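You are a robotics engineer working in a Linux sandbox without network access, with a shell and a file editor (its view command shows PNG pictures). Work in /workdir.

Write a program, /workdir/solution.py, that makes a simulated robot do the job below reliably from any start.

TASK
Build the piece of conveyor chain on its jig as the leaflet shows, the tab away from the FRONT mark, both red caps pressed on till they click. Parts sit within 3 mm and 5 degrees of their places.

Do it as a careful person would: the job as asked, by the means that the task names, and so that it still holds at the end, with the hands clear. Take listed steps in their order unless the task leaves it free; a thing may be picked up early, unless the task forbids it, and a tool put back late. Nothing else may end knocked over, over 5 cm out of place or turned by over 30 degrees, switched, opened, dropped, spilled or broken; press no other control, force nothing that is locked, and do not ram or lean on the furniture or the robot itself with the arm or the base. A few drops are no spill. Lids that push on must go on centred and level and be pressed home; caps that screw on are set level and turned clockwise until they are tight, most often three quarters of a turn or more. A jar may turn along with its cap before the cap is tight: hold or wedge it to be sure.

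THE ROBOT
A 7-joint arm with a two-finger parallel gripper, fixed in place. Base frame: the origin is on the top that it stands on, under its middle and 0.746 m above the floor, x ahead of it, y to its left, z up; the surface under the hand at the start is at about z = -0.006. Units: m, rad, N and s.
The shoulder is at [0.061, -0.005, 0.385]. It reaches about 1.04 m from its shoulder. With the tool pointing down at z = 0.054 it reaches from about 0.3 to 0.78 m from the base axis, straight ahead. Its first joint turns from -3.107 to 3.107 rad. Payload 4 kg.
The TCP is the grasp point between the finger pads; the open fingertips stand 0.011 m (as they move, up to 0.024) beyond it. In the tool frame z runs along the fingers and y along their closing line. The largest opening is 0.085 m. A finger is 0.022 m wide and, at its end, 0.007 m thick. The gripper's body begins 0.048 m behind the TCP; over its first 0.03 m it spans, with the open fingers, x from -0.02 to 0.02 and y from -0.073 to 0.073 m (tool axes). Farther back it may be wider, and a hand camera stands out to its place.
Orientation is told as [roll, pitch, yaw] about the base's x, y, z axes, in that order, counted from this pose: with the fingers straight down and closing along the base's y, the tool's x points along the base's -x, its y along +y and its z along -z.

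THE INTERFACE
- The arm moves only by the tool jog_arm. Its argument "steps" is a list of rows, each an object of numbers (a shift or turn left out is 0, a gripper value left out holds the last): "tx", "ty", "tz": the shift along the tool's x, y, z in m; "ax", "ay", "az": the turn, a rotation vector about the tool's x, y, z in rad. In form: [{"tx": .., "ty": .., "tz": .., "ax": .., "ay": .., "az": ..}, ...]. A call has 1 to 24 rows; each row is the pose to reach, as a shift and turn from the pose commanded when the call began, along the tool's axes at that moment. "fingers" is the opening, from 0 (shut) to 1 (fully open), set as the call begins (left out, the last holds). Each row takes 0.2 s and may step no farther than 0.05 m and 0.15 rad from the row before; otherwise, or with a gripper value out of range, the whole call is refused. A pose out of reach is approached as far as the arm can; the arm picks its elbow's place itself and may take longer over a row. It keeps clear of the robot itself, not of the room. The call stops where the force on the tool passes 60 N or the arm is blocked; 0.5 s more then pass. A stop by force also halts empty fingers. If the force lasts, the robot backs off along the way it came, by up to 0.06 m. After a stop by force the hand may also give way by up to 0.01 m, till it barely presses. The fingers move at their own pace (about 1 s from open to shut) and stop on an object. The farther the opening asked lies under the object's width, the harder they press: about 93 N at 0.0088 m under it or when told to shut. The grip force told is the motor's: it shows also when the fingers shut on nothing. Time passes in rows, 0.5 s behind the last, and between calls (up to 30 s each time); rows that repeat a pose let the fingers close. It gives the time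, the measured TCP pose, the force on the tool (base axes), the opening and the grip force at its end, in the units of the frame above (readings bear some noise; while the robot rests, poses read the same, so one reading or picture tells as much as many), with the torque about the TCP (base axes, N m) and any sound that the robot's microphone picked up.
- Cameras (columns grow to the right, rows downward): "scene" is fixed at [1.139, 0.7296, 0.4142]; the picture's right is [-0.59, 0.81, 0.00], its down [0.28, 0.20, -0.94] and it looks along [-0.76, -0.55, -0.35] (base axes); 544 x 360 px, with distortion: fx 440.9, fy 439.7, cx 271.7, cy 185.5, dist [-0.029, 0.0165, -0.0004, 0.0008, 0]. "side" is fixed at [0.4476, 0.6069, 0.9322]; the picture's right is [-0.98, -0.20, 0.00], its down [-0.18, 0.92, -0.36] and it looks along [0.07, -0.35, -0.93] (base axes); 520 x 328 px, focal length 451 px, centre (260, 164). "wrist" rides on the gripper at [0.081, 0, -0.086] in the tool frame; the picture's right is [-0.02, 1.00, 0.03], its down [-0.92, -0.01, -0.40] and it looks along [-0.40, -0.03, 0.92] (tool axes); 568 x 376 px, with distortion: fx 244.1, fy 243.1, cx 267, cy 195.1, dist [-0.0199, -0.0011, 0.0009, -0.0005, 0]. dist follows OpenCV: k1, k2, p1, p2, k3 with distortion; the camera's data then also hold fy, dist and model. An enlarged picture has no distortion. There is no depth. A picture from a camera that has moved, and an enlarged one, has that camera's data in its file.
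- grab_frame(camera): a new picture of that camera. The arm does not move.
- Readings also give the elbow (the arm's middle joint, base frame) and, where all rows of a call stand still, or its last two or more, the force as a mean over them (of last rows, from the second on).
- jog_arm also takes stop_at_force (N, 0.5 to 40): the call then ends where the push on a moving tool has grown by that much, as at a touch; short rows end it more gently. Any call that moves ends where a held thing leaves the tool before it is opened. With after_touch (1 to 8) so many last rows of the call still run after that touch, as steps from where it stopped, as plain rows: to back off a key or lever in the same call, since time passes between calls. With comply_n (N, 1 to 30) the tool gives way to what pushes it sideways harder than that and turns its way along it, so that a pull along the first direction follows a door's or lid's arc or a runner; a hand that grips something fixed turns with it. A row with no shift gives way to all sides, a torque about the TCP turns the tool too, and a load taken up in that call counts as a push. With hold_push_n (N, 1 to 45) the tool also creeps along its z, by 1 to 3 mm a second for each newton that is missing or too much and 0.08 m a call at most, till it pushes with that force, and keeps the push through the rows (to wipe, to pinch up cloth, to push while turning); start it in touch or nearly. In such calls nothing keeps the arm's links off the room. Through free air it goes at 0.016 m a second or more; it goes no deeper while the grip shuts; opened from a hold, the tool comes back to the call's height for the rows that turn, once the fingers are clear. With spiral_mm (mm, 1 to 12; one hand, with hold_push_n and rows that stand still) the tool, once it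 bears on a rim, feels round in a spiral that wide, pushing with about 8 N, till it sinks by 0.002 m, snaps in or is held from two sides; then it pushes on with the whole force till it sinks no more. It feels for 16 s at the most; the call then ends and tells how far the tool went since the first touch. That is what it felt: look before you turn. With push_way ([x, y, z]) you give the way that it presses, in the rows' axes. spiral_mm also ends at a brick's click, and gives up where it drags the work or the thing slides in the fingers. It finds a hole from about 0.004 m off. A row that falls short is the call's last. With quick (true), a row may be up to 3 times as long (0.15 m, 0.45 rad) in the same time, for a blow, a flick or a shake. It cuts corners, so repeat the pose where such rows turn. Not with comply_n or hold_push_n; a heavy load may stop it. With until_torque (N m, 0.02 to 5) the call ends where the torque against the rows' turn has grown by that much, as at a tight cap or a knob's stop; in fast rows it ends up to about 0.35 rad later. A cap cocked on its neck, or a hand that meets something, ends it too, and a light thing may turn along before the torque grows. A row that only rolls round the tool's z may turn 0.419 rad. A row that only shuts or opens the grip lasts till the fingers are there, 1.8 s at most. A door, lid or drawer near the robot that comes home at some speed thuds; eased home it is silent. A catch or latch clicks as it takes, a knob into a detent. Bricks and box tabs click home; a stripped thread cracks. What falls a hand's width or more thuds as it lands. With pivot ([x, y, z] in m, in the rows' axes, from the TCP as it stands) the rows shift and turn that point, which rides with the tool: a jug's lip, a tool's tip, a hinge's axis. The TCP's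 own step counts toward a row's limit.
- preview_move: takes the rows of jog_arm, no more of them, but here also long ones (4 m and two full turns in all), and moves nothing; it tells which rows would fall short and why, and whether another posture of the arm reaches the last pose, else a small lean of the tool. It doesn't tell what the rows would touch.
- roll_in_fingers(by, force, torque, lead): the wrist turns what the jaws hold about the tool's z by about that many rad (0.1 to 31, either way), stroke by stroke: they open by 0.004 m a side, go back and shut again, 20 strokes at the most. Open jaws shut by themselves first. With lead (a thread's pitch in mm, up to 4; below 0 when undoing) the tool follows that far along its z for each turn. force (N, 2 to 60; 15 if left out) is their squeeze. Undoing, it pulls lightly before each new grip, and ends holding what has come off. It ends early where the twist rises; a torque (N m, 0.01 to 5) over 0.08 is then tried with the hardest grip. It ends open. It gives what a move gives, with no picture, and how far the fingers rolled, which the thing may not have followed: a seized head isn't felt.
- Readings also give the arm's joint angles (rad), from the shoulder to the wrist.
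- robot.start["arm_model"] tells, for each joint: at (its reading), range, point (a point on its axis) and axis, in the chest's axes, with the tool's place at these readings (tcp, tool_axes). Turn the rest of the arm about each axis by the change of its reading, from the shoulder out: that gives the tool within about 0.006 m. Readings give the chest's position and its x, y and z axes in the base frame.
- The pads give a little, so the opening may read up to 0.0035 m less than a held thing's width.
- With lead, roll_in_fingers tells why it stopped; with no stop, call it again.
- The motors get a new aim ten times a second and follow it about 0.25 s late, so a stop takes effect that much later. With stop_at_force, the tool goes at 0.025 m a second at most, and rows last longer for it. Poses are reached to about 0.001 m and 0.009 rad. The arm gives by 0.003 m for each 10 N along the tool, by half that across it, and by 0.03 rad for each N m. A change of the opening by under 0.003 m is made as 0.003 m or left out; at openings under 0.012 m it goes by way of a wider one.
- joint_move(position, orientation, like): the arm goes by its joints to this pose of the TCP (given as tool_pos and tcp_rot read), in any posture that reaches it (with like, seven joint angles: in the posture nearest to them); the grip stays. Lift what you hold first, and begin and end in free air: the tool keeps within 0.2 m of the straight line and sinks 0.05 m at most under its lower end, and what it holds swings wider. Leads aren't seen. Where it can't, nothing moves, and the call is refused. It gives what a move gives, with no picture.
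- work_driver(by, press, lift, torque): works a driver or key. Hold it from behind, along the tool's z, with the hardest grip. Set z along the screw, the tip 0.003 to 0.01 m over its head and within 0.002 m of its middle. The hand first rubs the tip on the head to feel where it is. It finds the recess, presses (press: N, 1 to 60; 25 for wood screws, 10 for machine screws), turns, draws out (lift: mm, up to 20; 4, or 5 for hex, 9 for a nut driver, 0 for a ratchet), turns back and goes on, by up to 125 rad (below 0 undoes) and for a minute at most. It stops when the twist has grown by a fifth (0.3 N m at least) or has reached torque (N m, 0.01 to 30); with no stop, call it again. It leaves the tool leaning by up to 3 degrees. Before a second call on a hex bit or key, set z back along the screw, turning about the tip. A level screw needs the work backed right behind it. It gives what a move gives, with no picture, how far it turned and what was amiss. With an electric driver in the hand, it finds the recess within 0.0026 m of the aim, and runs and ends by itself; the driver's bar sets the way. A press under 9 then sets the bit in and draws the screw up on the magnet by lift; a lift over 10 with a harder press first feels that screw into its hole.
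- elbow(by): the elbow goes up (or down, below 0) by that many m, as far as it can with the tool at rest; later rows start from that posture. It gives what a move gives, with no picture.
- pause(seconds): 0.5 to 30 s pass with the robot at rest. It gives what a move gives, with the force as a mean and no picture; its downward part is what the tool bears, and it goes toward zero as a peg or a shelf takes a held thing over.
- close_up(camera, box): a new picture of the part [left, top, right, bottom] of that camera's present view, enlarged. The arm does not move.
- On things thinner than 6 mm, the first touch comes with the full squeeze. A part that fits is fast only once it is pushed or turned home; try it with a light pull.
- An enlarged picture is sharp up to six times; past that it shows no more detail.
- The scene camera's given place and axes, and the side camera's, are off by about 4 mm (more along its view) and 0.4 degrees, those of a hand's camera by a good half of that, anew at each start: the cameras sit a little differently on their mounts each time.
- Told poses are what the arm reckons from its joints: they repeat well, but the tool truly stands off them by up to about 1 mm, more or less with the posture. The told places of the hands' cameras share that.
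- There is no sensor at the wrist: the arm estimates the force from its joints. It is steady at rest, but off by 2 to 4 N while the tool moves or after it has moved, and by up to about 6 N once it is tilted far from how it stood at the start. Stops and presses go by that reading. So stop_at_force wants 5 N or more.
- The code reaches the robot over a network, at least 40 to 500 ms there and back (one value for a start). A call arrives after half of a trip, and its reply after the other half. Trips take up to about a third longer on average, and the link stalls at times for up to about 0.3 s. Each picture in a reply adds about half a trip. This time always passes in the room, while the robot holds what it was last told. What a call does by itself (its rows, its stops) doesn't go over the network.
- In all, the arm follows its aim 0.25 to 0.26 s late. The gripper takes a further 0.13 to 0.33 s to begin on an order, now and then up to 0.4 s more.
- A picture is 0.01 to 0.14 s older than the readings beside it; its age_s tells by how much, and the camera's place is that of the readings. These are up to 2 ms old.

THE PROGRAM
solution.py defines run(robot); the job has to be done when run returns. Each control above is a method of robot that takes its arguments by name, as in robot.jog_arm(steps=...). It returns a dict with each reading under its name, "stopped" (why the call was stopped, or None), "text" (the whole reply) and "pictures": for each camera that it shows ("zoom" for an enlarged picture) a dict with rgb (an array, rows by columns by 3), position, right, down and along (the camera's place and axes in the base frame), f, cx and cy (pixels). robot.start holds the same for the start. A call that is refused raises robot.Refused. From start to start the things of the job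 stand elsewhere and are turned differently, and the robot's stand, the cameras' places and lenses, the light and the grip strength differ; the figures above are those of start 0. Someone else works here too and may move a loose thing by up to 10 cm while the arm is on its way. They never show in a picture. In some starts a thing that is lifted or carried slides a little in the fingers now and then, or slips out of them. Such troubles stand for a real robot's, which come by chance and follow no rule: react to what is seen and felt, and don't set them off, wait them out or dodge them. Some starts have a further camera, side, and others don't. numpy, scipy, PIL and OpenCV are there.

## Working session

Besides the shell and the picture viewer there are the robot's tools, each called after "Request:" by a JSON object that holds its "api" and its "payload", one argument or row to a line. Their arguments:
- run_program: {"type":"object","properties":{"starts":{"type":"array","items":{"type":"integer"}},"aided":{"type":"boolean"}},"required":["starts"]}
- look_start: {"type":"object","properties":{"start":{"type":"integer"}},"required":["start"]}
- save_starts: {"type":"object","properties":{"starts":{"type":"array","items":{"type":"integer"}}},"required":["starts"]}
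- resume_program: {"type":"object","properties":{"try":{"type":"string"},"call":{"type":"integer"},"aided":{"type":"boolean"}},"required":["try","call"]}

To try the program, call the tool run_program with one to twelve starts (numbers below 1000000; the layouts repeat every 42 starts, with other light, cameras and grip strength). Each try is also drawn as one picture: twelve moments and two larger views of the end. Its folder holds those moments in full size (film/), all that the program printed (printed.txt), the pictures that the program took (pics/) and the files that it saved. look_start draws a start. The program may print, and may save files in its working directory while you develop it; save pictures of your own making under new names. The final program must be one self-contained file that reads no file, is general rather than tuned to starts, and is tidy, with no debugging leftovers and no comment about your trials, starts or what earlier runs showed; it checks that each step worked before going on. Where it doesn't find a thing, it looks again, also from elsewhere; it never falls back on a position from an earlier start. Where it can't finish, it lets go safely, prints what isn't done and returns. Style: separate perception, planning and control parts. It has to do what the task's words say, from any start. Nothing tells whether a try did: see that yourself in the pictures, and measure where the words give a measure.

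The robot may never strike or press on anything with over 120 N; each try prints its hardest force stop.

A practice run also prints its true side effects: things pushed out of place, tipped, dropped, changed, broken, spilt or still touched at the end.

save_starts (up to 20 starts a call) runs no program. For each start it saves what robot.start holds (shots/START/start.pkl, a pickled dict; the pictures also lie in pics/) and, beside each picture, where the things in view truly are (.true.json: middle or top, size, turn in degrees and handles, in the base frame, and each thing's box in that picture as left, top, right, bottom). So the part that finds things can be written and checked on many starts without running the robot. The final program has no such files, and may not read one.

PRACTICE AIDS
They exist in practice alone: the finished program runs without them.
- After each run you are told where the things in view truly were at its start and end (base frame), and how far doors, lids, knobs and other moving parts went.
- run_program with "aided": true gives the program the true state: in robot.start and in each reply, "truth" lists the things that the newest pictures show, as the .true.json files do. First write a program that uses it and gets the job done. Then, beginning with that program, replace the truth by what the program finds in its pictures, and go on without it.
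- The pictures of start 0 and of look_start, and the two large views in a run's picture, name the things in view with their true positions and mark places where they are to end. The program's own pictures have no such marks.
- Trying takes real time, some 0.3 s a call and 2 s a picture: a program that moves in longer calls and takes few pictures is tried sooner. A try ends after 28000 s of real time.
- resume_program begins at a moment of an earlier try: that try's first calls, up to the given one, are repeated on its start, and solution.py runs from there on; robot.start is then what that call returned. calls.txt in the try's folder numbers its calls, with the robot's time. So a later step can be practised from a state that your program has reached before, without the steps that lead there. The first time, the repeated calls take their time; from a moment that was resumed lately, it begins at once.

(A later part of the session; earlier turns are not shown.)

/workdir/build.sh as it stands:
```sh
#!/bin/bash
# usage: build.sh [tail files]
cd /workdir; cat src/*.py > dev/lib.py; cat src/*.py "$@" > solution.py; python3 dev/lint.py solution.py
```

```bash
cd /workdir; cat src/50_reach.py src/60_plan.py src/70_arm.py
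```

```text
# =============================================================================
# Planning
# =============================================================================


def tool_axes(yaw, lean=(0.0, 0.0)):
    """Fingers down, turned by the yaw, then leaned by a level rotation vector."""
    return turn(*lean) @ turn(z=yaw) @ TOOL_DOWN


def yaw_and_lean(tool):
    lean = turn_between((0, 0, -1), tool[:3, 2])
    return yaw_of(turn(*-lean) @ tool[:3, :3] @ TOOL_DOWN), lean[:2]


class Reach:
    """What the arm can reach with its elbow up and its forearm clear of the one tall obstacle."""

    def __init__(self, start):
        model = start["arm_model"]
        joints = np.array(model["point"])
        self.shoulder = joints[1] + start["chest position"]
        self.upper_arm, self.forearm = norm(joints[3] - joints[1]), norm(joints[5] - joints[3])
        self.hand = norm(model["tcp"] - joints[5])
        self.obstacle = None

    def wrist(self, tool):
        return tool[:3, 3] - self.hand * tool[:3, 2]

    def azimuth(self, point):
        return np.arctan2(point[1] - self.shoulder[1], point[0] - self.shoulder[0])

    def twist(self, tool):
        """About the last joint's angle: 0 with the camera on the side away from the robot."""
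        return wrap(np.pi + yaw_and_lean(tool)[0] - self.azimuth(self.wrist(tool)))

    def elbow(self, tool):
        """Where the elbow is at its highest."""
        span = self.wrist(tool) - self.shoulder
        length, way = norm(span), unit(span)
        cosine = min((length ** 2 + self.upper_arm ** 2 - self.forearm ** 2) / (2 * length * self.upper_arm), 1)
        upward = unit((0, 0, 1) - way[2] * way)
        return self.shoulder + self.upper_arm * (cosine * way + np.sqrt(1 - cosine ** 2) * upward)

    def forearm_gap(self, tool):
        """The room round the forearm's axis, with the elbow up or swung into line with the tool."""
        wrist, ends = self.wrist(tool), np.array([self.elbow(tool) - self.wrist(tool), -self.forearm * tool[:3, 2]])
        return self.obstacle.distance(wrist + np.linspace(0, 1, 6)[:, None, None] * ends).min()

    def strain(self, tool):
        """0 for an easy pose, 1 at the edge of what the arm can do, infinite beyond."""
        wrist, twist = self.wrist(tool), abs(self.twist(tool))
        length, longest = norm(wrist - self.shoulder), self.upper_arm + self.forearm
        if (not 0.26 < length < longest - 0.007 or unit(wrist - self.elbow(tool)) @ tool[:3, 2] < np.cos(1.9)
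                or self.obstacle and self.forearm_gap(tool) < 0.06):
            return np.inf
        return max(0.0, (length - longest + 0.032) / 0.025, (0.30 - length) / 0.04, twist - 2.3, 10 * (twist - 2.8))


def viewpoints(reach, mount, target, distance, yaws, slant=12 * DEG):
    """Reachable tool poses that aim the hand camera at the target, the easiest first.

    The line of sight is slanted that far from the tool's z, toward the fingers.
    """
    in_tool = mount[:3, 3] + distance * np.array([-np.sin(slant), 0, np.cos(slant)])
    outward = turn(z=reach.azimuth(target))[:2, :2] @ (0, -1)
    ranked = []
    for order, yaw in enumerate(yaws):
        for lean in np.arange(-40, 61, 5) * DEG:
            axes = tool_axes(yaw, lean * outward)
            tool = make_pose(target - axes @ in_tool, axes)
            ranked.append((abs(lean) + 0.2 * reach.strain(tool) + 0.03 * order, tool))
    return [tool for cost, tool in sorted(ranked, key=lambda entry: entry[0]) if np.isfinite(cost)]



class Room:
    """The bench and the things on it, as obstacles."""

    def __init__(self, scene, without=None):
        self.floor = scene.floor
        self.things = [(body, body.corners) for body in scene.bodies(without)]
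        self.boxes = np.array([(corners.min(0) - 0.025, corners.max(0) + 0.025) for _, corners in self.things])

    def clears(self, body, gap=0.2 * MM):
        points = body.corners
        low, high = points.min(0), points.max(0)
        if low[2] < self.floor + gap:
            return False
        for k in np.flatnonzero(np.all((self.boxes[:, 0] < high) & (self.boxes[:, 1] > low), axis=1)):
            near = points[np.all((points > self.boxes[k, 0]) & (points < self.boxes[k, 1]), axis=1)]
            thing, corners = self.things[k]
            if len(near) and (thing.distance(near).min() < gap or body.distance(corners).min() < gap):
                return False
        return True


def plan_view_pose(room, reach, mount, target, distance, yaws):
    """The easiest pose, clear of everything, from which the hand camera sees the target. Or None."""
    hand = hand_envelope(FULL_OPENING, 0.0)
    for tool in viewpoints(reach, mount, target, distance, yaws):
        if room.clears(Body(hand, tool), 0.02) and not STAND.hides(target[None], (tool @ mount)[:3, 3], 15)[0]:
            return tool
    return None


def plan_route(room, path, start, goal, load):
    """Poses to pass, as low as the load (bodies in the tool frame) gets over everything."""
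    for level in min(start[2, 3], goal[2, 3]) + np.array([0, 0.02, 0.04, 0.06, 0.08, 0.11, 0.15, 0.22, 0.3]):
        first, last = (shifted(pose, z=max(level - pose[2, 3], 0)) for pose in (start, goal))
        if all(room.clears(body.at(pose @ body.pose), 0.008) for pose in path(first, last, 0.012) for body in load):
            break
    return [first] * int(level > start[2, 3]) + [last] * int(level > goal[2, 3]) + [goal]


@dataclass
class Grasp:
    """The tool's pose for a pick, and the pose that the part will then have in the tool frame."""
    tool: np.ndarray
    held: np.ndarray
    width: float
    opening: float
    square: bool


APPROACH = 0.04
LEANS = np.array([0] + [side * lean for lean in (5, 10, 15, 20, 25, 31, 37, 45, 53, 61) for side in (-1, 1)]) * DEG
MARGIN_COSTS = {4 * MM: 0.0, 2 * MM: 0.35, 0.8 * MM: 1.0}
SKEWS = [(roll * DEG, spin * DEG) for roll, spin in product((0, -7, 7, -13, 13), (0, -12, 12, -24, 24))]


def opening_for(width, margin):
    return float(np.clip(round(width + 2 * margin + 0.005, 3), 0.013, FULL_OPENING))


def lean_of(tool):
    return np.pi - tilt_of(tool)


def approaches(part, grip, skews):
    """Tool axes for the grip, each with its closing direction on the part and its angle to that."""
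    if grip.closing:
        ways = [side * np.array(grip.closing) for side in (-1, 1)]
    else:
        ways = [turn(z=angle) @ ALONG for angle in np.arange(0, 360, 15) * DEG]
    for closing in ways @ part.body.pose[:3, :3].T:
        if abs(closing[2]) < 0.75:
            down = unit((0, 0, -1) + closing[2] * closing)
            square = np.c_[np.cross(closing, down), closing, down]
            for (roll, spin), lean in product(skews if grip.closing else skews[:1], LEANS):
                yield turn(z=spin) @ square @ turn(x=roll) @ turn(y=lean), closing, np.hypot(roll, spin)


def bites(line, across, axes, offset):
    """Tool poses that put the grip's line between the pads, deepest first, and how poor a hold each gives.

    The poses are those of the fingertips, and `across` spans the part from pad to pad.
    """
    origin = line.mean(0) + offset * axes[:, 0]
    sides = np.array([(line + side * across - origin) @ axes for side in (-0.5, 0.5)])
    depths = np.sort(np.where(np.abs(sides[..., 0]) < 0.0102, sides[..., 2], np.inf), axis=1).max(0)
    depths = depths[np.isfinite(depths)]
    spacing = norm(line[1] - line[0])
    least, plenty = (min(int(length / spacing), len(line) - 1) for length in (0.005, 0.016))
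    if len(depths) <= least:
        return []
    return [(make_pose(origin + depth * axes[:, 2], axes), 1 - min(np.sum(depths < depth - 0.9 * MM) / plenty, 1))
            for depth in np.linspace(depths[-1] + 3 * MM, depths[least] + MM, 9)]


def aversion(tool, shunned):
    """The cost of a tool pose that is like some that have failed. After two failures it is ruled out."""
    failures = sum(norm(tool[:3, 3] - other[:3, 3]) < 0.04 and angle_between(tool, other) < 25 * DEG
                   for other in shunned)
    return failures if failures < 2 else np.inf


def rough_grasps(reach, part, skews, near, shunned):
    """Families of grasps that differ only in depth, each with its cost before obstacles are counted."""
    upright = part.body.pose[:3, 2]
    for grip in part.kind.grips:
        line = part.body.to_world(np.linspace(grip.start, grip.end, 23))
        width = grip.width * MM * part.body.scale
        for axes, closing, skew in approaches(part, grip, skews):
            tool = make_pose(line.mean(0) - 0.015 * axes[:, 2], axes)
            facing = -axes[:, 2] @ upright
            later_lean = np.arccos(np.clip(abs(facing) if part.kind.two_sided else facing, -1, 1))
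            cost = (grip.rank + reach.strain(tool) + 0.6 * lean_of(tool) + 4 * skew + aversion(tool, shunned)
                    + 1.2 * later_lean + 2.5 * max(later_lean - LEANS.max(), 0)
                    + 0.04 * abs(reach.twist(tool) - reach.twist(near)))
            if np.isfinite(cost):
                for offset, (margin, extra) in product((0, -5 * MM, 5 * MM), MARGIN_COSTS.items()):
                    yield cost + extra + 30 * abs(offset), line, closing * width, axes, offset, margin, skew


def plan_grasp(scene, reach, part, target, near, shunned=(), skews=SKEWS[:1]):
    """The best grasp on the part from which it can go to the target (None: anywhere). Or None."""
    room, whole_room = Room(scene, without=part), Room(scene)

    def grasp_at(tips, line, across, margin, skew):
        width = norm(across)
        spanned = width / np.cos(skew) + 0.022 * np.tan(skew)
        tool, opening = tips @ make_pose((0, 0, -fingertip_depth(width))), opening_for(spanned, margin)
        hand = hand_envelope(opening, margin, round(spanned + 0.002, 3))
        if not all(whole_room.clears(Body(hand, tool @ make_pose((0, 0, -back)))) for back in (0, APPROACH / 2)):
            return None
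        middle = make_pose(line.mean(0))
        squaring = middle @ make_pose(axes=turn(*turn_between(unit(across), tool[:3, 1]))) @ inv(middle)
        held = inv(tool) @ squaring @ part.body.pose
        if target is not None and plan_release(room, reach, part.kind, target, held, width, tool) is None:
            return None
        return Grasp(tool, held, width, opening, skew == 0)

    best, least = None, np.inf
    families = sorted(rough_grasps(reach, part, skews, near, shunned), key=lambda family: family[0])
    for cost, line, across, axes, offset, margin, skew in families[:4000]:
        if cost >= least:
            break
        options = [bite for bite in bites(line, across, axes, offset) if cost + bite[1] < least]
        if options and grasp_at(options[-1][0], line, across, margin, skew):
            for tips, shortfall in options:
                if grasp := grasp_at(tips, line, across, margin, skew):
                    best, least = grasp, cost + shortfall
                    break
    return best


def like_poses(kind, body):
    """All the poses in which a part of the kind fills the same room as the body."""
    poses = [body.pose @ level_pose((0, 0, 0), spin) for spin in np.arange(0, 6.28, kind.period or 30 * DEG)]
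    return poses + [end_for_end(body.at(pose)).pose for pose in poses if kind.two_sided]


def plan_release(room, reach, kind, target, held, width, near):
    """The part's pose on the target and the opening to let go with, where the hand fits best. Or None."""
    options = []
    for pose in like_poses(kind, target):
        tool = pose @ inv(held)
        if lean_of(tool) < 63 * DEG and np.isfinite(strain := reach.strain(tool)):
            cost = strain + 0.04 * abs(reach.twist(tool) - reach.twist(near))
            options += [(cost + extra, pose, tool, margin) for margin, extra in ((2 * MM, 0.0), (0.8 * MM, 0.6))]
    for _, pose, tool, margin in sorted(options, key=lambda option: option[0]):
        opening = opening_for(width, margin)
        if room.clears(Body(hand_envelope(opening, margin, round(width, 3)), tool)):
            return pose, opening
    return None


def plan_laying_down(scene, reach, kind, held, width, near):
    """A tool pose that sets the held body on a free patch beside the jig, as near upright as can be. Or None."""
    room, opening = Room(scene), opening_for(width, 2 * MM)
    hand = hand_envelope(opening, 0.0, round(width, 3))
    spots = scene.jig.to_world(grid(np.arange(-240, 241, 15), np.arange(-135, 106, 15), [0]))
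    free = np.min([body.distance(spots + (0, 0, 0.005)) for body in scene.bodies()], axis=0)
    awkward = np.abs(norm(spots[:, :2] - reach.shoulder[:2], axis=1) - 0.48)
    spot = spots[np.argmax(np.minimum(free, 0.075) - 0.12 * awkward)]
    options = []
    for yaw, lean in product(np.arange(0, 360, 15) * DEG, LEANS):
        tool = make_pose(axes=tool_axes(yaw) @ turn(y=lean))
        part = held.at(tool @ held.pose)
        underside, lowest = part.corners[:, 2].min(), Body(hand, tool).corners[:, 2].min() - 0.3 * MM
        tool = shifted(tool, *spot - (*middle_of(part)[:2], min(underside, lowest)))
        tilt = min(tilt_of(part.pose), np.pi - tilt_of(part.pose)) if kind.two_sided else tilt_of(part.pose)
        options.append((2 * tilt + 0.3 * abs(lean) + 60 * max(underside - lowest, 0) + reach.strain(tool)
                        + 0.04 * abs(reach.twist(tool) - reach.twist(near)), tool))
    return next((tool for cost, tool in sorted(options, key=lambda option: option[0])
                 if np.isfinite(cost) and room.clears(Body(hand, shifted(tool, z=0.006)), 0.004)), None)


def plan_drag(scene, reach, part, shunned):
    """A pose that sets the shut fingertips on the part, and the shift that drags it into the open. Or None."""
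    room, hand = Room(scene, without=part), hand_envelope(0.0, MM)
    others, points, middle = scene.bodies(without=part), part.body.corners + (0, 0, 0.003), middle_of(part.body)

    def gaps(shift):
        return np.min([other.distance(points + shift) for other in others], axis=0)

    def merit(shift):
        remote = max(norm(middle + shift - reach.shoulder) - 0.8, 0)
        return np.minimum(gaps(shift + (0, 0, 0.01)), 0.03).mean() - remote

    shifts = [turn(z=angle) @ (0.035, 0, 0) for angle in np.arange(0, 360, 20) * DEG]
    least = min(gaps(0).min(), 0) - MM
    shifts = [shift for shift in shifts if all(gaps(shift * share).min() > least for share in np.linspace(0.1, 1, 7))]
    touches = part.body.to_world(np.vstack([part.body.shape.skin[0], [part.body.to_drawing(middle)]]))
    for shift in sorted(shifts, key=merit, reverse=True)[:5]:
        tools = [make_pose(touch, tool_axes(yaw, lean * unit(np.cross((0, 0, 1), shift))[:2]))
                 for touch, yaw, lean in product(touches, np.arange(0, 360, 30) * DEG, (0, 15 * DEG, 35 * DEG))]
        costs = [60 * norm((tool[:3, 3] - middle)[:2]) + lean_of(tool) + reach.strain(tool) + aversion(tool, shunned)
                 for tool in tools]
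        for k in np.argsort(costs)[:min(np.isfinite(costs).sum(), 600)]:
            lowest = tools[k] @ make_pose((0, 0, -fingertip_depth(0)))
            descent = (Body(hand, shifted(lowest, z=z)) for z in np.arange(0.05, -0.002, -0.002))
            touching = next((body for body in descent if gap_between(body, part.body) < 0), None)
            if touching and all(room.clears(touching.at(shifted(touching.pose, *shift * share)), MM)
                                for share in (0, 0.3, 0.6, 1)):
                return touching.pose, shift
    return None

# =============================================================================
# Control: the arm
# =============================================================================


class Trouble(Exception):
    """A step did not work out, but may if it is tried again."""


class Missing(Exception):
    """The job can't go on."""


HIGH_LEVEL = 0.42


class Arm:
    """Moves, grips and takes pictures, all in base-frame poses.

    Rows count from the commanded pose, which the robot doesn't tell. `aim` follows it by
    dead reckoning, and is drawn toward the measured pose after each move through free air.
    """

    ROW_KEYS = ("tx", "ty", "tz", "ax", "ay", "az")
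    MAX_ROWS = 24
    STIFFNESS = 2500.0

    def __init__(self, robot):
        self.robot = robot
        self.reading = robot.start
        self.reach = Reach(robot.start)
        self.lens = robot.start["pictures"]["wrist"]
        self.mount = inv(self.pose) @ camera_pose(self.lens)
        self.aim = self.pose
        self.aim_weight = 3
        self.idle_force = np.zeros(3)
        self.clicked = False

    @property
    def pose(self):
        axes = Rotation.from_euler("xyz", self.reading["tcp_rot"]).as_matrix()
        return make_pose(self.reading["tool_pos"], axes @ TOOL_DOWN)

    @property
    def opening(self):
        return self.reading["opening"]

    @property
    def force(self):
        """The force on the tool beyond what it last read in free air."""
        return self.reading["contact_force"] - self.idle_force

    def call(self, control, **arguments):
        """Tells whether the robot took the order."""
        try:
            self.reading = control(**arguments)
        except self.robot.Refused:
            return False
        return True

    def jog(self, poses, **options):
        """One call through the poses. Tells whether it ran to its end."""
        steps = [inv(self.aim) @ pose for pose in poses]
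        rows = [dict(zip(self.ROW_KEYS, np.r_[s[:3, 3], turn_vector(s[:3, :3])].tolist())) for s in steps]
        if not self.call(self.robot.jog_arm, steps=rows, **options):
            return False
        text = self.reading["text"]
        self.clicked |= any(sound in text.partition("heard:")[2].split("\n")[0] for sound in ("click", "snap"))
        way, lag = unit(poses[-1][:3, 3] - self.aim[:3, 3]), self.pose[:3, 3] - poses[-1][:3, 3]
        if "on the row's line" in text and norm(np.cross(lag, way)) < 0.003:
            self.aim = shifted(poses[-1], *way * (lag @ way))
        elif self.reading["stopped"] or "short" in text or norm(lag) > 0.035:
            self.aim, self.aim_weight = self.pose, 0
        elif "hold_push_n" in options:
            self.aim, self.aim_weight = shifted(self.pose, z=-self.force[2] / self.STIFFNESS), 0
        else:
            self.aim = poses[-1]
            return True
        return False

    def path(self, start, goal, stride=0.04):
        """Poses along the straight line, eased at both ends, turning the way that the wrist allows."""
        (yaw0, lean0), (yaw1, lean1) = yaw_and_lean(start), yaw_and_lean(goal)
        joints = self.reading["joint angles"]
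        wound = joints[6] + joints[4] * np.cos(joints[5])
        twist = wound + wrap(self.reach.twist(start) - wound)
        sweep = wrap(self.reach.azimuth(self.reach.wrist(goal)) - self.reach.azimuth(self.reach.wrist(start)))
        spin = wrap(yaw1 - yaw0)
        overwound = twist + spin - sweep
        if abs(overwound) > np.pi + 0.1 and abs(spin) + abs(sweep) > 0.3:
            spin -= 2 * np.pi * np.sign(overwound)
        shift = goal[:3, 3] - start[:3, 3]
        count = max(1, int(np.ceil(max(norm(shift) / stride, (abs(spin) + norm(lean1 - lean0)) / 0.14))))
        paces = np.ones(count) if count < 2 else np.r_[0.3, 0.7, np.ones(count - 2), 0.7, 0.3]
        return [make_pose(start[:3, 3] + s * shift, tool_axes(yaw0 + s * spin, lean0 + s * (lean1 - lean0)))
                for s in np.cumsum(paces) / paces.sum()]

    def move(self, goal, stride=0.04, **options):
        """Goes straight to the goal. Tells whether it got there unhindered."""
        far = norm(goal[:3, 3] - self.pose[:3, 3]) > 0.02 and norm(self.force) < 12
        poses = self.path(self.aim, goal, stride) + [goal] * 2
        for first in range(0, len(poses), self.MAX_ROWS):
            if not self.jog(poses[first:first + self.MAX_ROWS], **options):
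                return False
        if far and not options:
            self.idle_force = np.array(self.reading["contact_force"])
            self.aim_weight = min(self.aim_weight + 1, 10)
            error = inv(self.aim) @ self.pose
            self.aim = self.aim @ make_pose(error[:3, 3] / self.aim_weight,
                                            turn(*turn_vector(error[:3, :3]) / self.aim_weight))
        return True

    def settle(self):
        self.jog([self.aim] * 3)

    def push(self, goal, force):
        """Goes slowly toward the goal till it meets that much force. Gives how far short it ends."""
        way = unit(goal[:3, 3] - self.aim[:3, 3])
        for _ in range(3):
            before = self.pose[:3, 3]
            if self.move(goal, 0.003, stop_at_force=force) or (self.pose[:3, 3] - before) @ way < 0.001:
                break
            if abs(self.force @ way) > force:
                break
        return (goal[:3, 3] - self.pose[:3, 3]) @ way

    def feel_round(self, force):
        """Bears down and circles till what is held sinks in."""
        self.jog([self.aim] * 4, hold_push_n=force, spiral_mm=3, push_way=(-self.aim[2, :3]).tolist())

    def press_till_click(self):
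        """Presses straight down, harder step by step. Tells whether a click came."""
        for _ in range(12):
            if self.clicked or self.force[2] > 44 or not self.jog([shifted(self.aim, z=-0.003)] * 3):
                break
        self.ease_off()
        return self.clicked

    def ease_off(self):
        """Takes the push off what the tool bears on."""
        self.move(shifted(self.aim, z=max(self.pose[2, 3] - self.aim[2, 3] - 0.5 * MM, 0)), 0.005)

    def raise_elbow(self):
        sag = self.reach.elbow(self.pose)[2] - self.reading["elbow"][2]
        if sag > 0.02:
            self.call(self.robot.elbow, by=float(min(sag, 0.15)))

    @property
    def contorted(self):
        """Has the upper arm or the forearm rolled far out of the arm's upright plane?"""
        return np.abs(self.reading["joint angles"][2:5:2]).max() > 1.3

    def straighten(self):
        """Rises, and goes by the joints into a plain posture. Tells whether that worked."""
        self.move(shifted(self.pose, z=max(HIGH_LEVEL - self.pose[2, 3], 0)))
        azimuth = float(self.reach.azimuth(self.pose[:3, 3]))
        position = self.reach.shoulder * (1, 1, 0) + turn(z=azimuth) @ (0.5, 0, HIGH_LEVEL)
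        moved = self.pose[2, 3] > 0.2 and self.call(self.robot.joint_move, position=position.tolist(),
                                                    orientation=[0.0, 0.0, wrap(azimuth + np.pi)],
                                                    like=[azimuth, 0.5, 0.0, 1.2, 0.0, 1.4, 0.0])
        self.aim, self.aim_weight = self.pose, 0
        return moved

    def set_opening(self, opening):
        if abs(opening - self.opening) > 0.0015:
            self.jog([self.aim] * 2, fingers=float(np.clip(opening / FULL_OPENING, 0, 1)))

    def close_on(self, width):
        self.jog([self.aim] * 4, fingers=max(width - 0.009, 0) / FULL_OPENING)

    def grips(self, width):
        """Do the shut fingers stand on something about that wide?"""
        return self.opening > max(width - 0.005, 0.0003)

    def look(self, points=None, margin=0.0):
        """A picture from the hand camera, enlarged to the points and a margin round them."""
        frame = View(self.lens, self.pose @ self.mount)
        low, high = np.zeros(2), frame.size
        if points is not None:
            flat = np.clip((frame.project(points) - frame.centre) / frame.focal, -1.6, 1.6)
            squared = (flat ** 2).sum(1, keepdims=True)
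            pixels = flat * (1 + self.lens.get("dist", [0])[0] * squared) * frame.focal + frame.centre
            extent = np.ptp(pixels, axis=0) + 2 * margin / frame.pixel_size(points.mean(0))
            extent = frame.size * np.clip((extent / frame.size).max(), 1 / 6, 1)
            low = np.clip((pixels.min(0) + pixels.max(0) - extent) / 2, 0, frame.size - extent)
            high = low + extent
        picture = self.robot.close_up(camera="wrist", box=[int(v) for v in (*low, *high)])["pictures"]["zoom"]
        return View(picture, self.pose @ self.mount, Body(hand_shape(self.opening), self.pose))
```

```bash
cd /workdir; ./build.sh dev/trace.py; cat dev/trace.py dev/drop.py dev/summ.py
```

```text
# ---------------- dev tracing ----------------
import pickle as _pk, time as _tm, traceback as _tb
_LOG=[];_IMS=[];_T=[];_ST={}
def _say(*a):
    _T.append(' '.join(str(x) for x in a))
def _crop(v,b,covers=(),size=300,label=''):
    e=expected_edges(v,b,covers);m=match_edges(v,b,e,.4*MM);ok=np.abs(m.errors(b))<max(1,.25*MM/v.pixel_size(b.position))
    u=v.project(b.corners);u=np.clip(u,0,v.size);c=(u.min(0)+u.max(0))/2;h=max(np.ptp(u,axis=0).max()*.6,10);k=size/2/h
    im=cv2.warpAffine(v.rgb[:,:,::-1],np.array([[k,0,size/2-k*c[0]],[0,k,size/2-k*c[1]]]),(size,size),flags=cv2.INTER_CUBIC)
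    for P,col in ((e[0],(0,0,255)),(m.points[ok],(255,255,0))):
        for p in v.project(b.to_world(P)): cv2.circle(im,tuple(int(a) for a in np.round(((p-c)*k+size/2)*8)),7,col,-1,cv2.LINE_AA,3)
    cv2.putText(im,'%d %s'%(len(_IMS),label),(2,12),0,.42,(255,255,255),1);_IMS.append(cv2.imencode('.jpg',im)[1]);return '#%d'%(len(_IMS)-1)
def _d(a,b,fr=None):
    R=np.eye(3) if fr is None else fr[:3,:3]
    return '%s %s'%(((middle_of(b)-middle_of(a))@R/MM).round(1).tolist(),(turn_vector(b.pose[:3,:3]@a.pose[:3,:3].T)@R/DEG).round(1).tolist())
def _keep(what,v,scene,**k):
    _LOG.append(dict(what=what,n=len(_IMS),png=cv2.imencode('.png',v.rgb)[1],f=v.focal[0],c=v.centre+.5,pose=v.pose,tool=v.hand.pose,opening=v.opening,jig=scene.jig.pose,scale=scene.jig.scale,floor=scene.floor,
      built=[SEATS.index(s) for s in scene.built],white=scene.palette.white,warm=scene.palette.bench_warmth,light=scene.palette.bench_light,rest=scene.rest and scene.rest.pose,leaf=scene.leaflet and (scene.leaflet.pose,scene.leaflet.shape.solids[0].a),
      loose=[(KINDS.index(p.kind),p.body.pose,p.merit) for p in scene.loose],**k))
def _wrap(cls,name):
    def deco(f):
        old=getattr(cls,name);setattr(cls,name,lambda self,*a,**k:f(old,self,*a,**k))
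    return deco
@_wrap(Arm,'look')
def _(old,self,*a,**k):
    v=old(self,*a,**k);v.opening=self.opening;return v
@_wrap(Arm,'jog')
def _(old,self,poses,**k):
    ok=old(self,poses,**k);r=self.reading;_ST['calls']=_ST.get('calls',0)+1;_ST['t']=r['t']
    snd=[x for x in r['text'].split('\n') if 'sound' in x or 'heard' in x or 'click' in x or 'thud' in x]
    if not ok or snd or _ST.get('v') or norm(self.force)>12:
        _say('    jog t=%.0f'%r['t'],{a:b for a,b in k.items() if a!='push_way'},'lag',((self.pose-poses[-1])[:3,3]/MM).round(1).tolist(),'F',self.force.round().tolist(),'open %.1f'%(self.opening/MM),(r['stopped'] or '')[:70],snd or '',[x[45:170] for x in r['text'].split('\n') if 'short' in x]+[np.round(r['joint angles'],1).tolist()] if 'short' in r['text'] else '')
    return ok
@_wrap(Scene,'update')
def _(old,self,v,c,hx,hy,fallen=None):
    _keep('update',v,self,args=(c,hx,hy,fallen and KINDS.index(fallen)));t=_tm.time();old(self,v,c,hx,hy,fallen)
    im=v.rgb[:,:,::-1].copy()
    for b in [p.body for p in self.loose]+[self.rest]*(self.rest is not None):
        for u in v.project(b.to_world(expected_edges(v,b)[0][::3])): cv2.circle(im,tuple(int(a) for a in np.round(u*8)),6,(255,255,0),-1,cv2.LINE_AA,3)
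    cv2.putText(im,'%d'%len(_IMS),(2,22),0,.8,(255,255,255),2);_IMS.append(cv2.imencode('.jpg',im)[1])
    _say('  update #%d %.0fs'%(len(_IMS)-1,_tm.time()-t),fallen.name if fallen else '',' '.join('%s%.2f'%(p.kind.name[0],p.merit)+'?'*(not p.sure)+('t%d'%(tilt_of(p.body.pose)/DEG))*int(tilt_of(p.body.pose)>.01) for p in sorted(self.loose,key=lambda p:KINDS.index(p.kind))))
@_wrap(Scene,'refit_part')
def _(old,self,v,part,e):
    _keep('part',v,self,kind=KINDS.index(part.kind),guess=part.body.pose);r=old(self,v,part,e);_say('  pregrasp',_crop(v,r.body,label='pre'),'%.2f'%r.merit,_d(part.body,r.body));return r
@_wrap(Scene,'refit_jig')
def _(old,self,v,h=()):
    _keep('jig',v,self,hiding=[([k.shape for k in KINDS].index(b.shape),b.pose) for b in h]);a=self.jig;old(self,v,h);c=self.assembly()[1:]+list(h);_say('  jig',_crop(v,self.jig,c,label='jig'),'%.2f'%edge_support(v,self.jig,c),_d(_ST.setdefault('jig',a),self.jig))
@_wrap(Scene,'fit_held')
def _(old,self,v,kind,g,*a,**k):
    _keep('held',v,self,kind=KINDS.index(kind),guess=g.pose);r=old(self,v,kind,g,*a,**k);_say('  held',_crop(v,r.body,label='held'),*a,*k.values(),'%.2f'%r.merit,_d(g,r.body,v.hand.pose));return r
@_wrap(Scene,'fit_seated')
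def _(old,self,v,seat,*h):
    _keep('seated',v,self,seat=SEATS.index(seat));r=old(self,v,seat,*h);_say('  seated',_crop(v,r.body,self.assembly(seat),label='seated'),'%.2f'%r.merit,_d(self.seated(seat),r.body,self.jig.pose));return r
@_wrap(Builder,'pick')
def _(old,self,part,g):
    _say('  grasp at',g.tool[:3,3].round(3).tolist(),'lean %.0f twist %.1f w %.1f open %.0f'%(lean_of(g.tool)/DEG,self.arm.reach.twist(g.tool),g.width/MM,g.opening/MM),'held',(g.held[:3,3]/MM).round(1).tolist(),'' if g.square else 'SKEW');r=old(self,part,g);_say('  opening %.1f'%(self.arm.opening/MM));return r
@_wrap(Builder,'insert')
def _(old,self,*a):
    try: old(self,*a);_say('  in',((self.arm.pose-a[1])[:3,3]/MM).round(1).tolist())
    finally: _ST['v']=0
@_wrap(Builder,'lay_down')
def _(old,self):
    _say('  LAY DOWN');return old(self)
@_wrap(Builder,'recover')
def _(old,self):
    _say('  RECOVER',_tb.format_exc().strip().split('\n')[-1]);return old(self)
@_wrap(Builder,'install')
def _(old,self,seat,*a):
    if _ST.get('seat') is not seat: _say('== %s %d  t=%.0f real %.0f'%(seat.kind.name,seat.x,self.arm.reading['t'],_tm.time()-_ST['t0']))
    _ST['seat']=seat
    if SEATS.index(seat)>=_LIMIT: raise Missing('limit')
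    return old(self,seat,*a)
_LIMIT=99
_cal=calibrate
def calibrate(views,mount,jig):
    P=[v.hand.pose for v in views];r=_cal(views,mount,jig);_say('cal scale %.3f sup %.2f slack'%(r[1].scale,r[2]),[((v.pose-p@r[0])[:3,3]/MM).round(1).tolist() for v,p in zip(views,P)]);return r
_run=run
def run(robot):
    _ST.clear();_ST['t0']=_tm.time();_LOG.clear();_IMS.clear();_T.clear()
    try: _run(robot)
    except Exception: print(_tb.format_exc()[-900:])
    finally:
        _pk.dump((_LOG,_IMS),open('log.pkl','wb'));open('trace.txt','w').write('\n'.join(_T)+'\n');print('real %.0f s'%(_tm.time()-_ST['t0']))
@_wrap(Scene,'add_strewn')
def _(old,self,V,kind,c,h):
    for v in V: _keep('strewn',v,self,args=(KINDS.index(kind),c,h))
    t=_tm.time();old(self,V,kind,c,h)
    _say('  strewn log%d %.0fs'%(len(_LOG)-3,_tm.time()-t),[(_crop(V[0],p.body,self.assembly(),label='strewn'),'%.2f t%d'%(p.merit,tilt_of(p.body.pose)/DEG),self.jig.to_drawing(middle_of(p.body)).round().tolist()) for p in self.loose if p.kind is kind and norm((p.body.position-c)[:2])<h*1.5])
def print(*a):
    import builtins
    s=' '.join(map(str,a))
    if _QUIET and s.startswith(('Trying again','lay down')): return
    builtins.print(s)
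_QUIET=False
@_wrap(Builder,'drag')
def _(old,self,part):
    _say('  NUDGE');_ST['v']=1;old(self,part);_ST['v']=0

@_wrap(Arm,'straighten')
def _(old,self):
    j=np.round(self.reading['joint angles'],1).tolist();r=old(self);_say('  STRAIGHTEN',j,r);return r


# ---------------- dev: drops on purpose ----------------
_PDROP,_PJIG=0.55,0.5
@_wrap(Builder,'hover')
def _(old,self,seat):
    arm=self.arm;rng=_ST.setdefault('rng',np.random.default_rng(int(abs(self.scene.jig.position[0])*1e6)))
    done=_ST.setdefault('dropped',[])
    if seat in done or rng.random()>_PDROP:
        done.append(seat);return old(self,seat)
    done.append(seat);tr=self.travel
    def travel(goal):
        del self.travel
        load=[Body(hand_envelope(round(arm.opening,3),0.0),np.eye(4)),self.hold.body]
        R=[arm.aim]+plan_route(Room(self.scene),arm.path,arm.aim,goal,load)
        k=int(np.argmax([norm((b-a)[:2,3]) for a,b in zip(R,R[1:])]))
        for p in R[1:k+1]: arm.move(p)
        P=arm.path(R[k],R[k+1],.004);L=norm((R[k+1]-R[k])[:2,3])
        f=1-rng.uniform(0,.05)/L if rng.random()<_PJIG else rng.random()
        arm.move(P[int(np.clip(f,0,.999)*len(P))])
        w=unit(np.r_[(R[k+1]-R[k])[:2,3],0])*rng.uniform(0,.008)
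        _say('  DROP at',self.scene.jig.to_drawing(middle_of(self.hold.body.at(arm.aim@self.hold.body.pose))).round().tolist())
        arm.jog([shifted(arm.aim,*w*i) for i in (1,2,3)],fingers=min(1,(self.hold.width+.008)/FULL_OPENING))
        arm.settle();self.hold=None;raise Trouble('dropped '+seat.kind.name+' on purpose')
    self.travel=travel
    try: return old(self,seat)
    finally: self.__dict__.pop('travel',None)
_QUIET=True
import glob,re,sys,itertools
for f in sorted(glob.glob('/workdir/runs/'+sys.argv[1]+'*/trace.txt')):
    print('##',f.split('/')[-2]);blocks=re.split(r'^== ',open(f).read(),flags=re.M)[1:]
    for b in blocks:
        L=b.split('\n');out=[]
        if 'RECOVER' not in b and 'LAY DOWN' not in b: continue
        for l in L[1:]:
            l=l.strip()
            if l.startswith('DROP'): out.append('DROP'+l[8:].replace('.0','').replace(' ',''))
            elif l.startswith('RECOVER') and 'purpose' not in l and 'laid down' not in l: out.append('!'+re.sub(r'the |bush link|pin link|roller|inner plate|tab plate|cap|fingers','',l.split(': ',1)[1]).strip()[:14])
            elif l.startswith('pregrasp'): pre=l.split()[1]
            elif l.startswith('grasp'): out.append('g'+re.search(r'lean (\d+)',l)[1]+'s'*('SKEW' in l)+pre)
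            elif l.startswith('LAY'): out.append('lay')
            elif l.startswith('STRAI'): out.append('STR')
            elif l.startswith('NUDGE'): out.append('nudge')
            elif l.startswith('strewn'): out.append('3v')
            elif l.startswith('in '): out.append('in')
        out=[k+('x%d'%n if (n:=len(list(g)))>1 else '') for k,g in itertools.groupby(out)]
        print(' ',L[0].split('  ')[0],':',' '.join(out[:22]),'...'*(len(out)>22))
```

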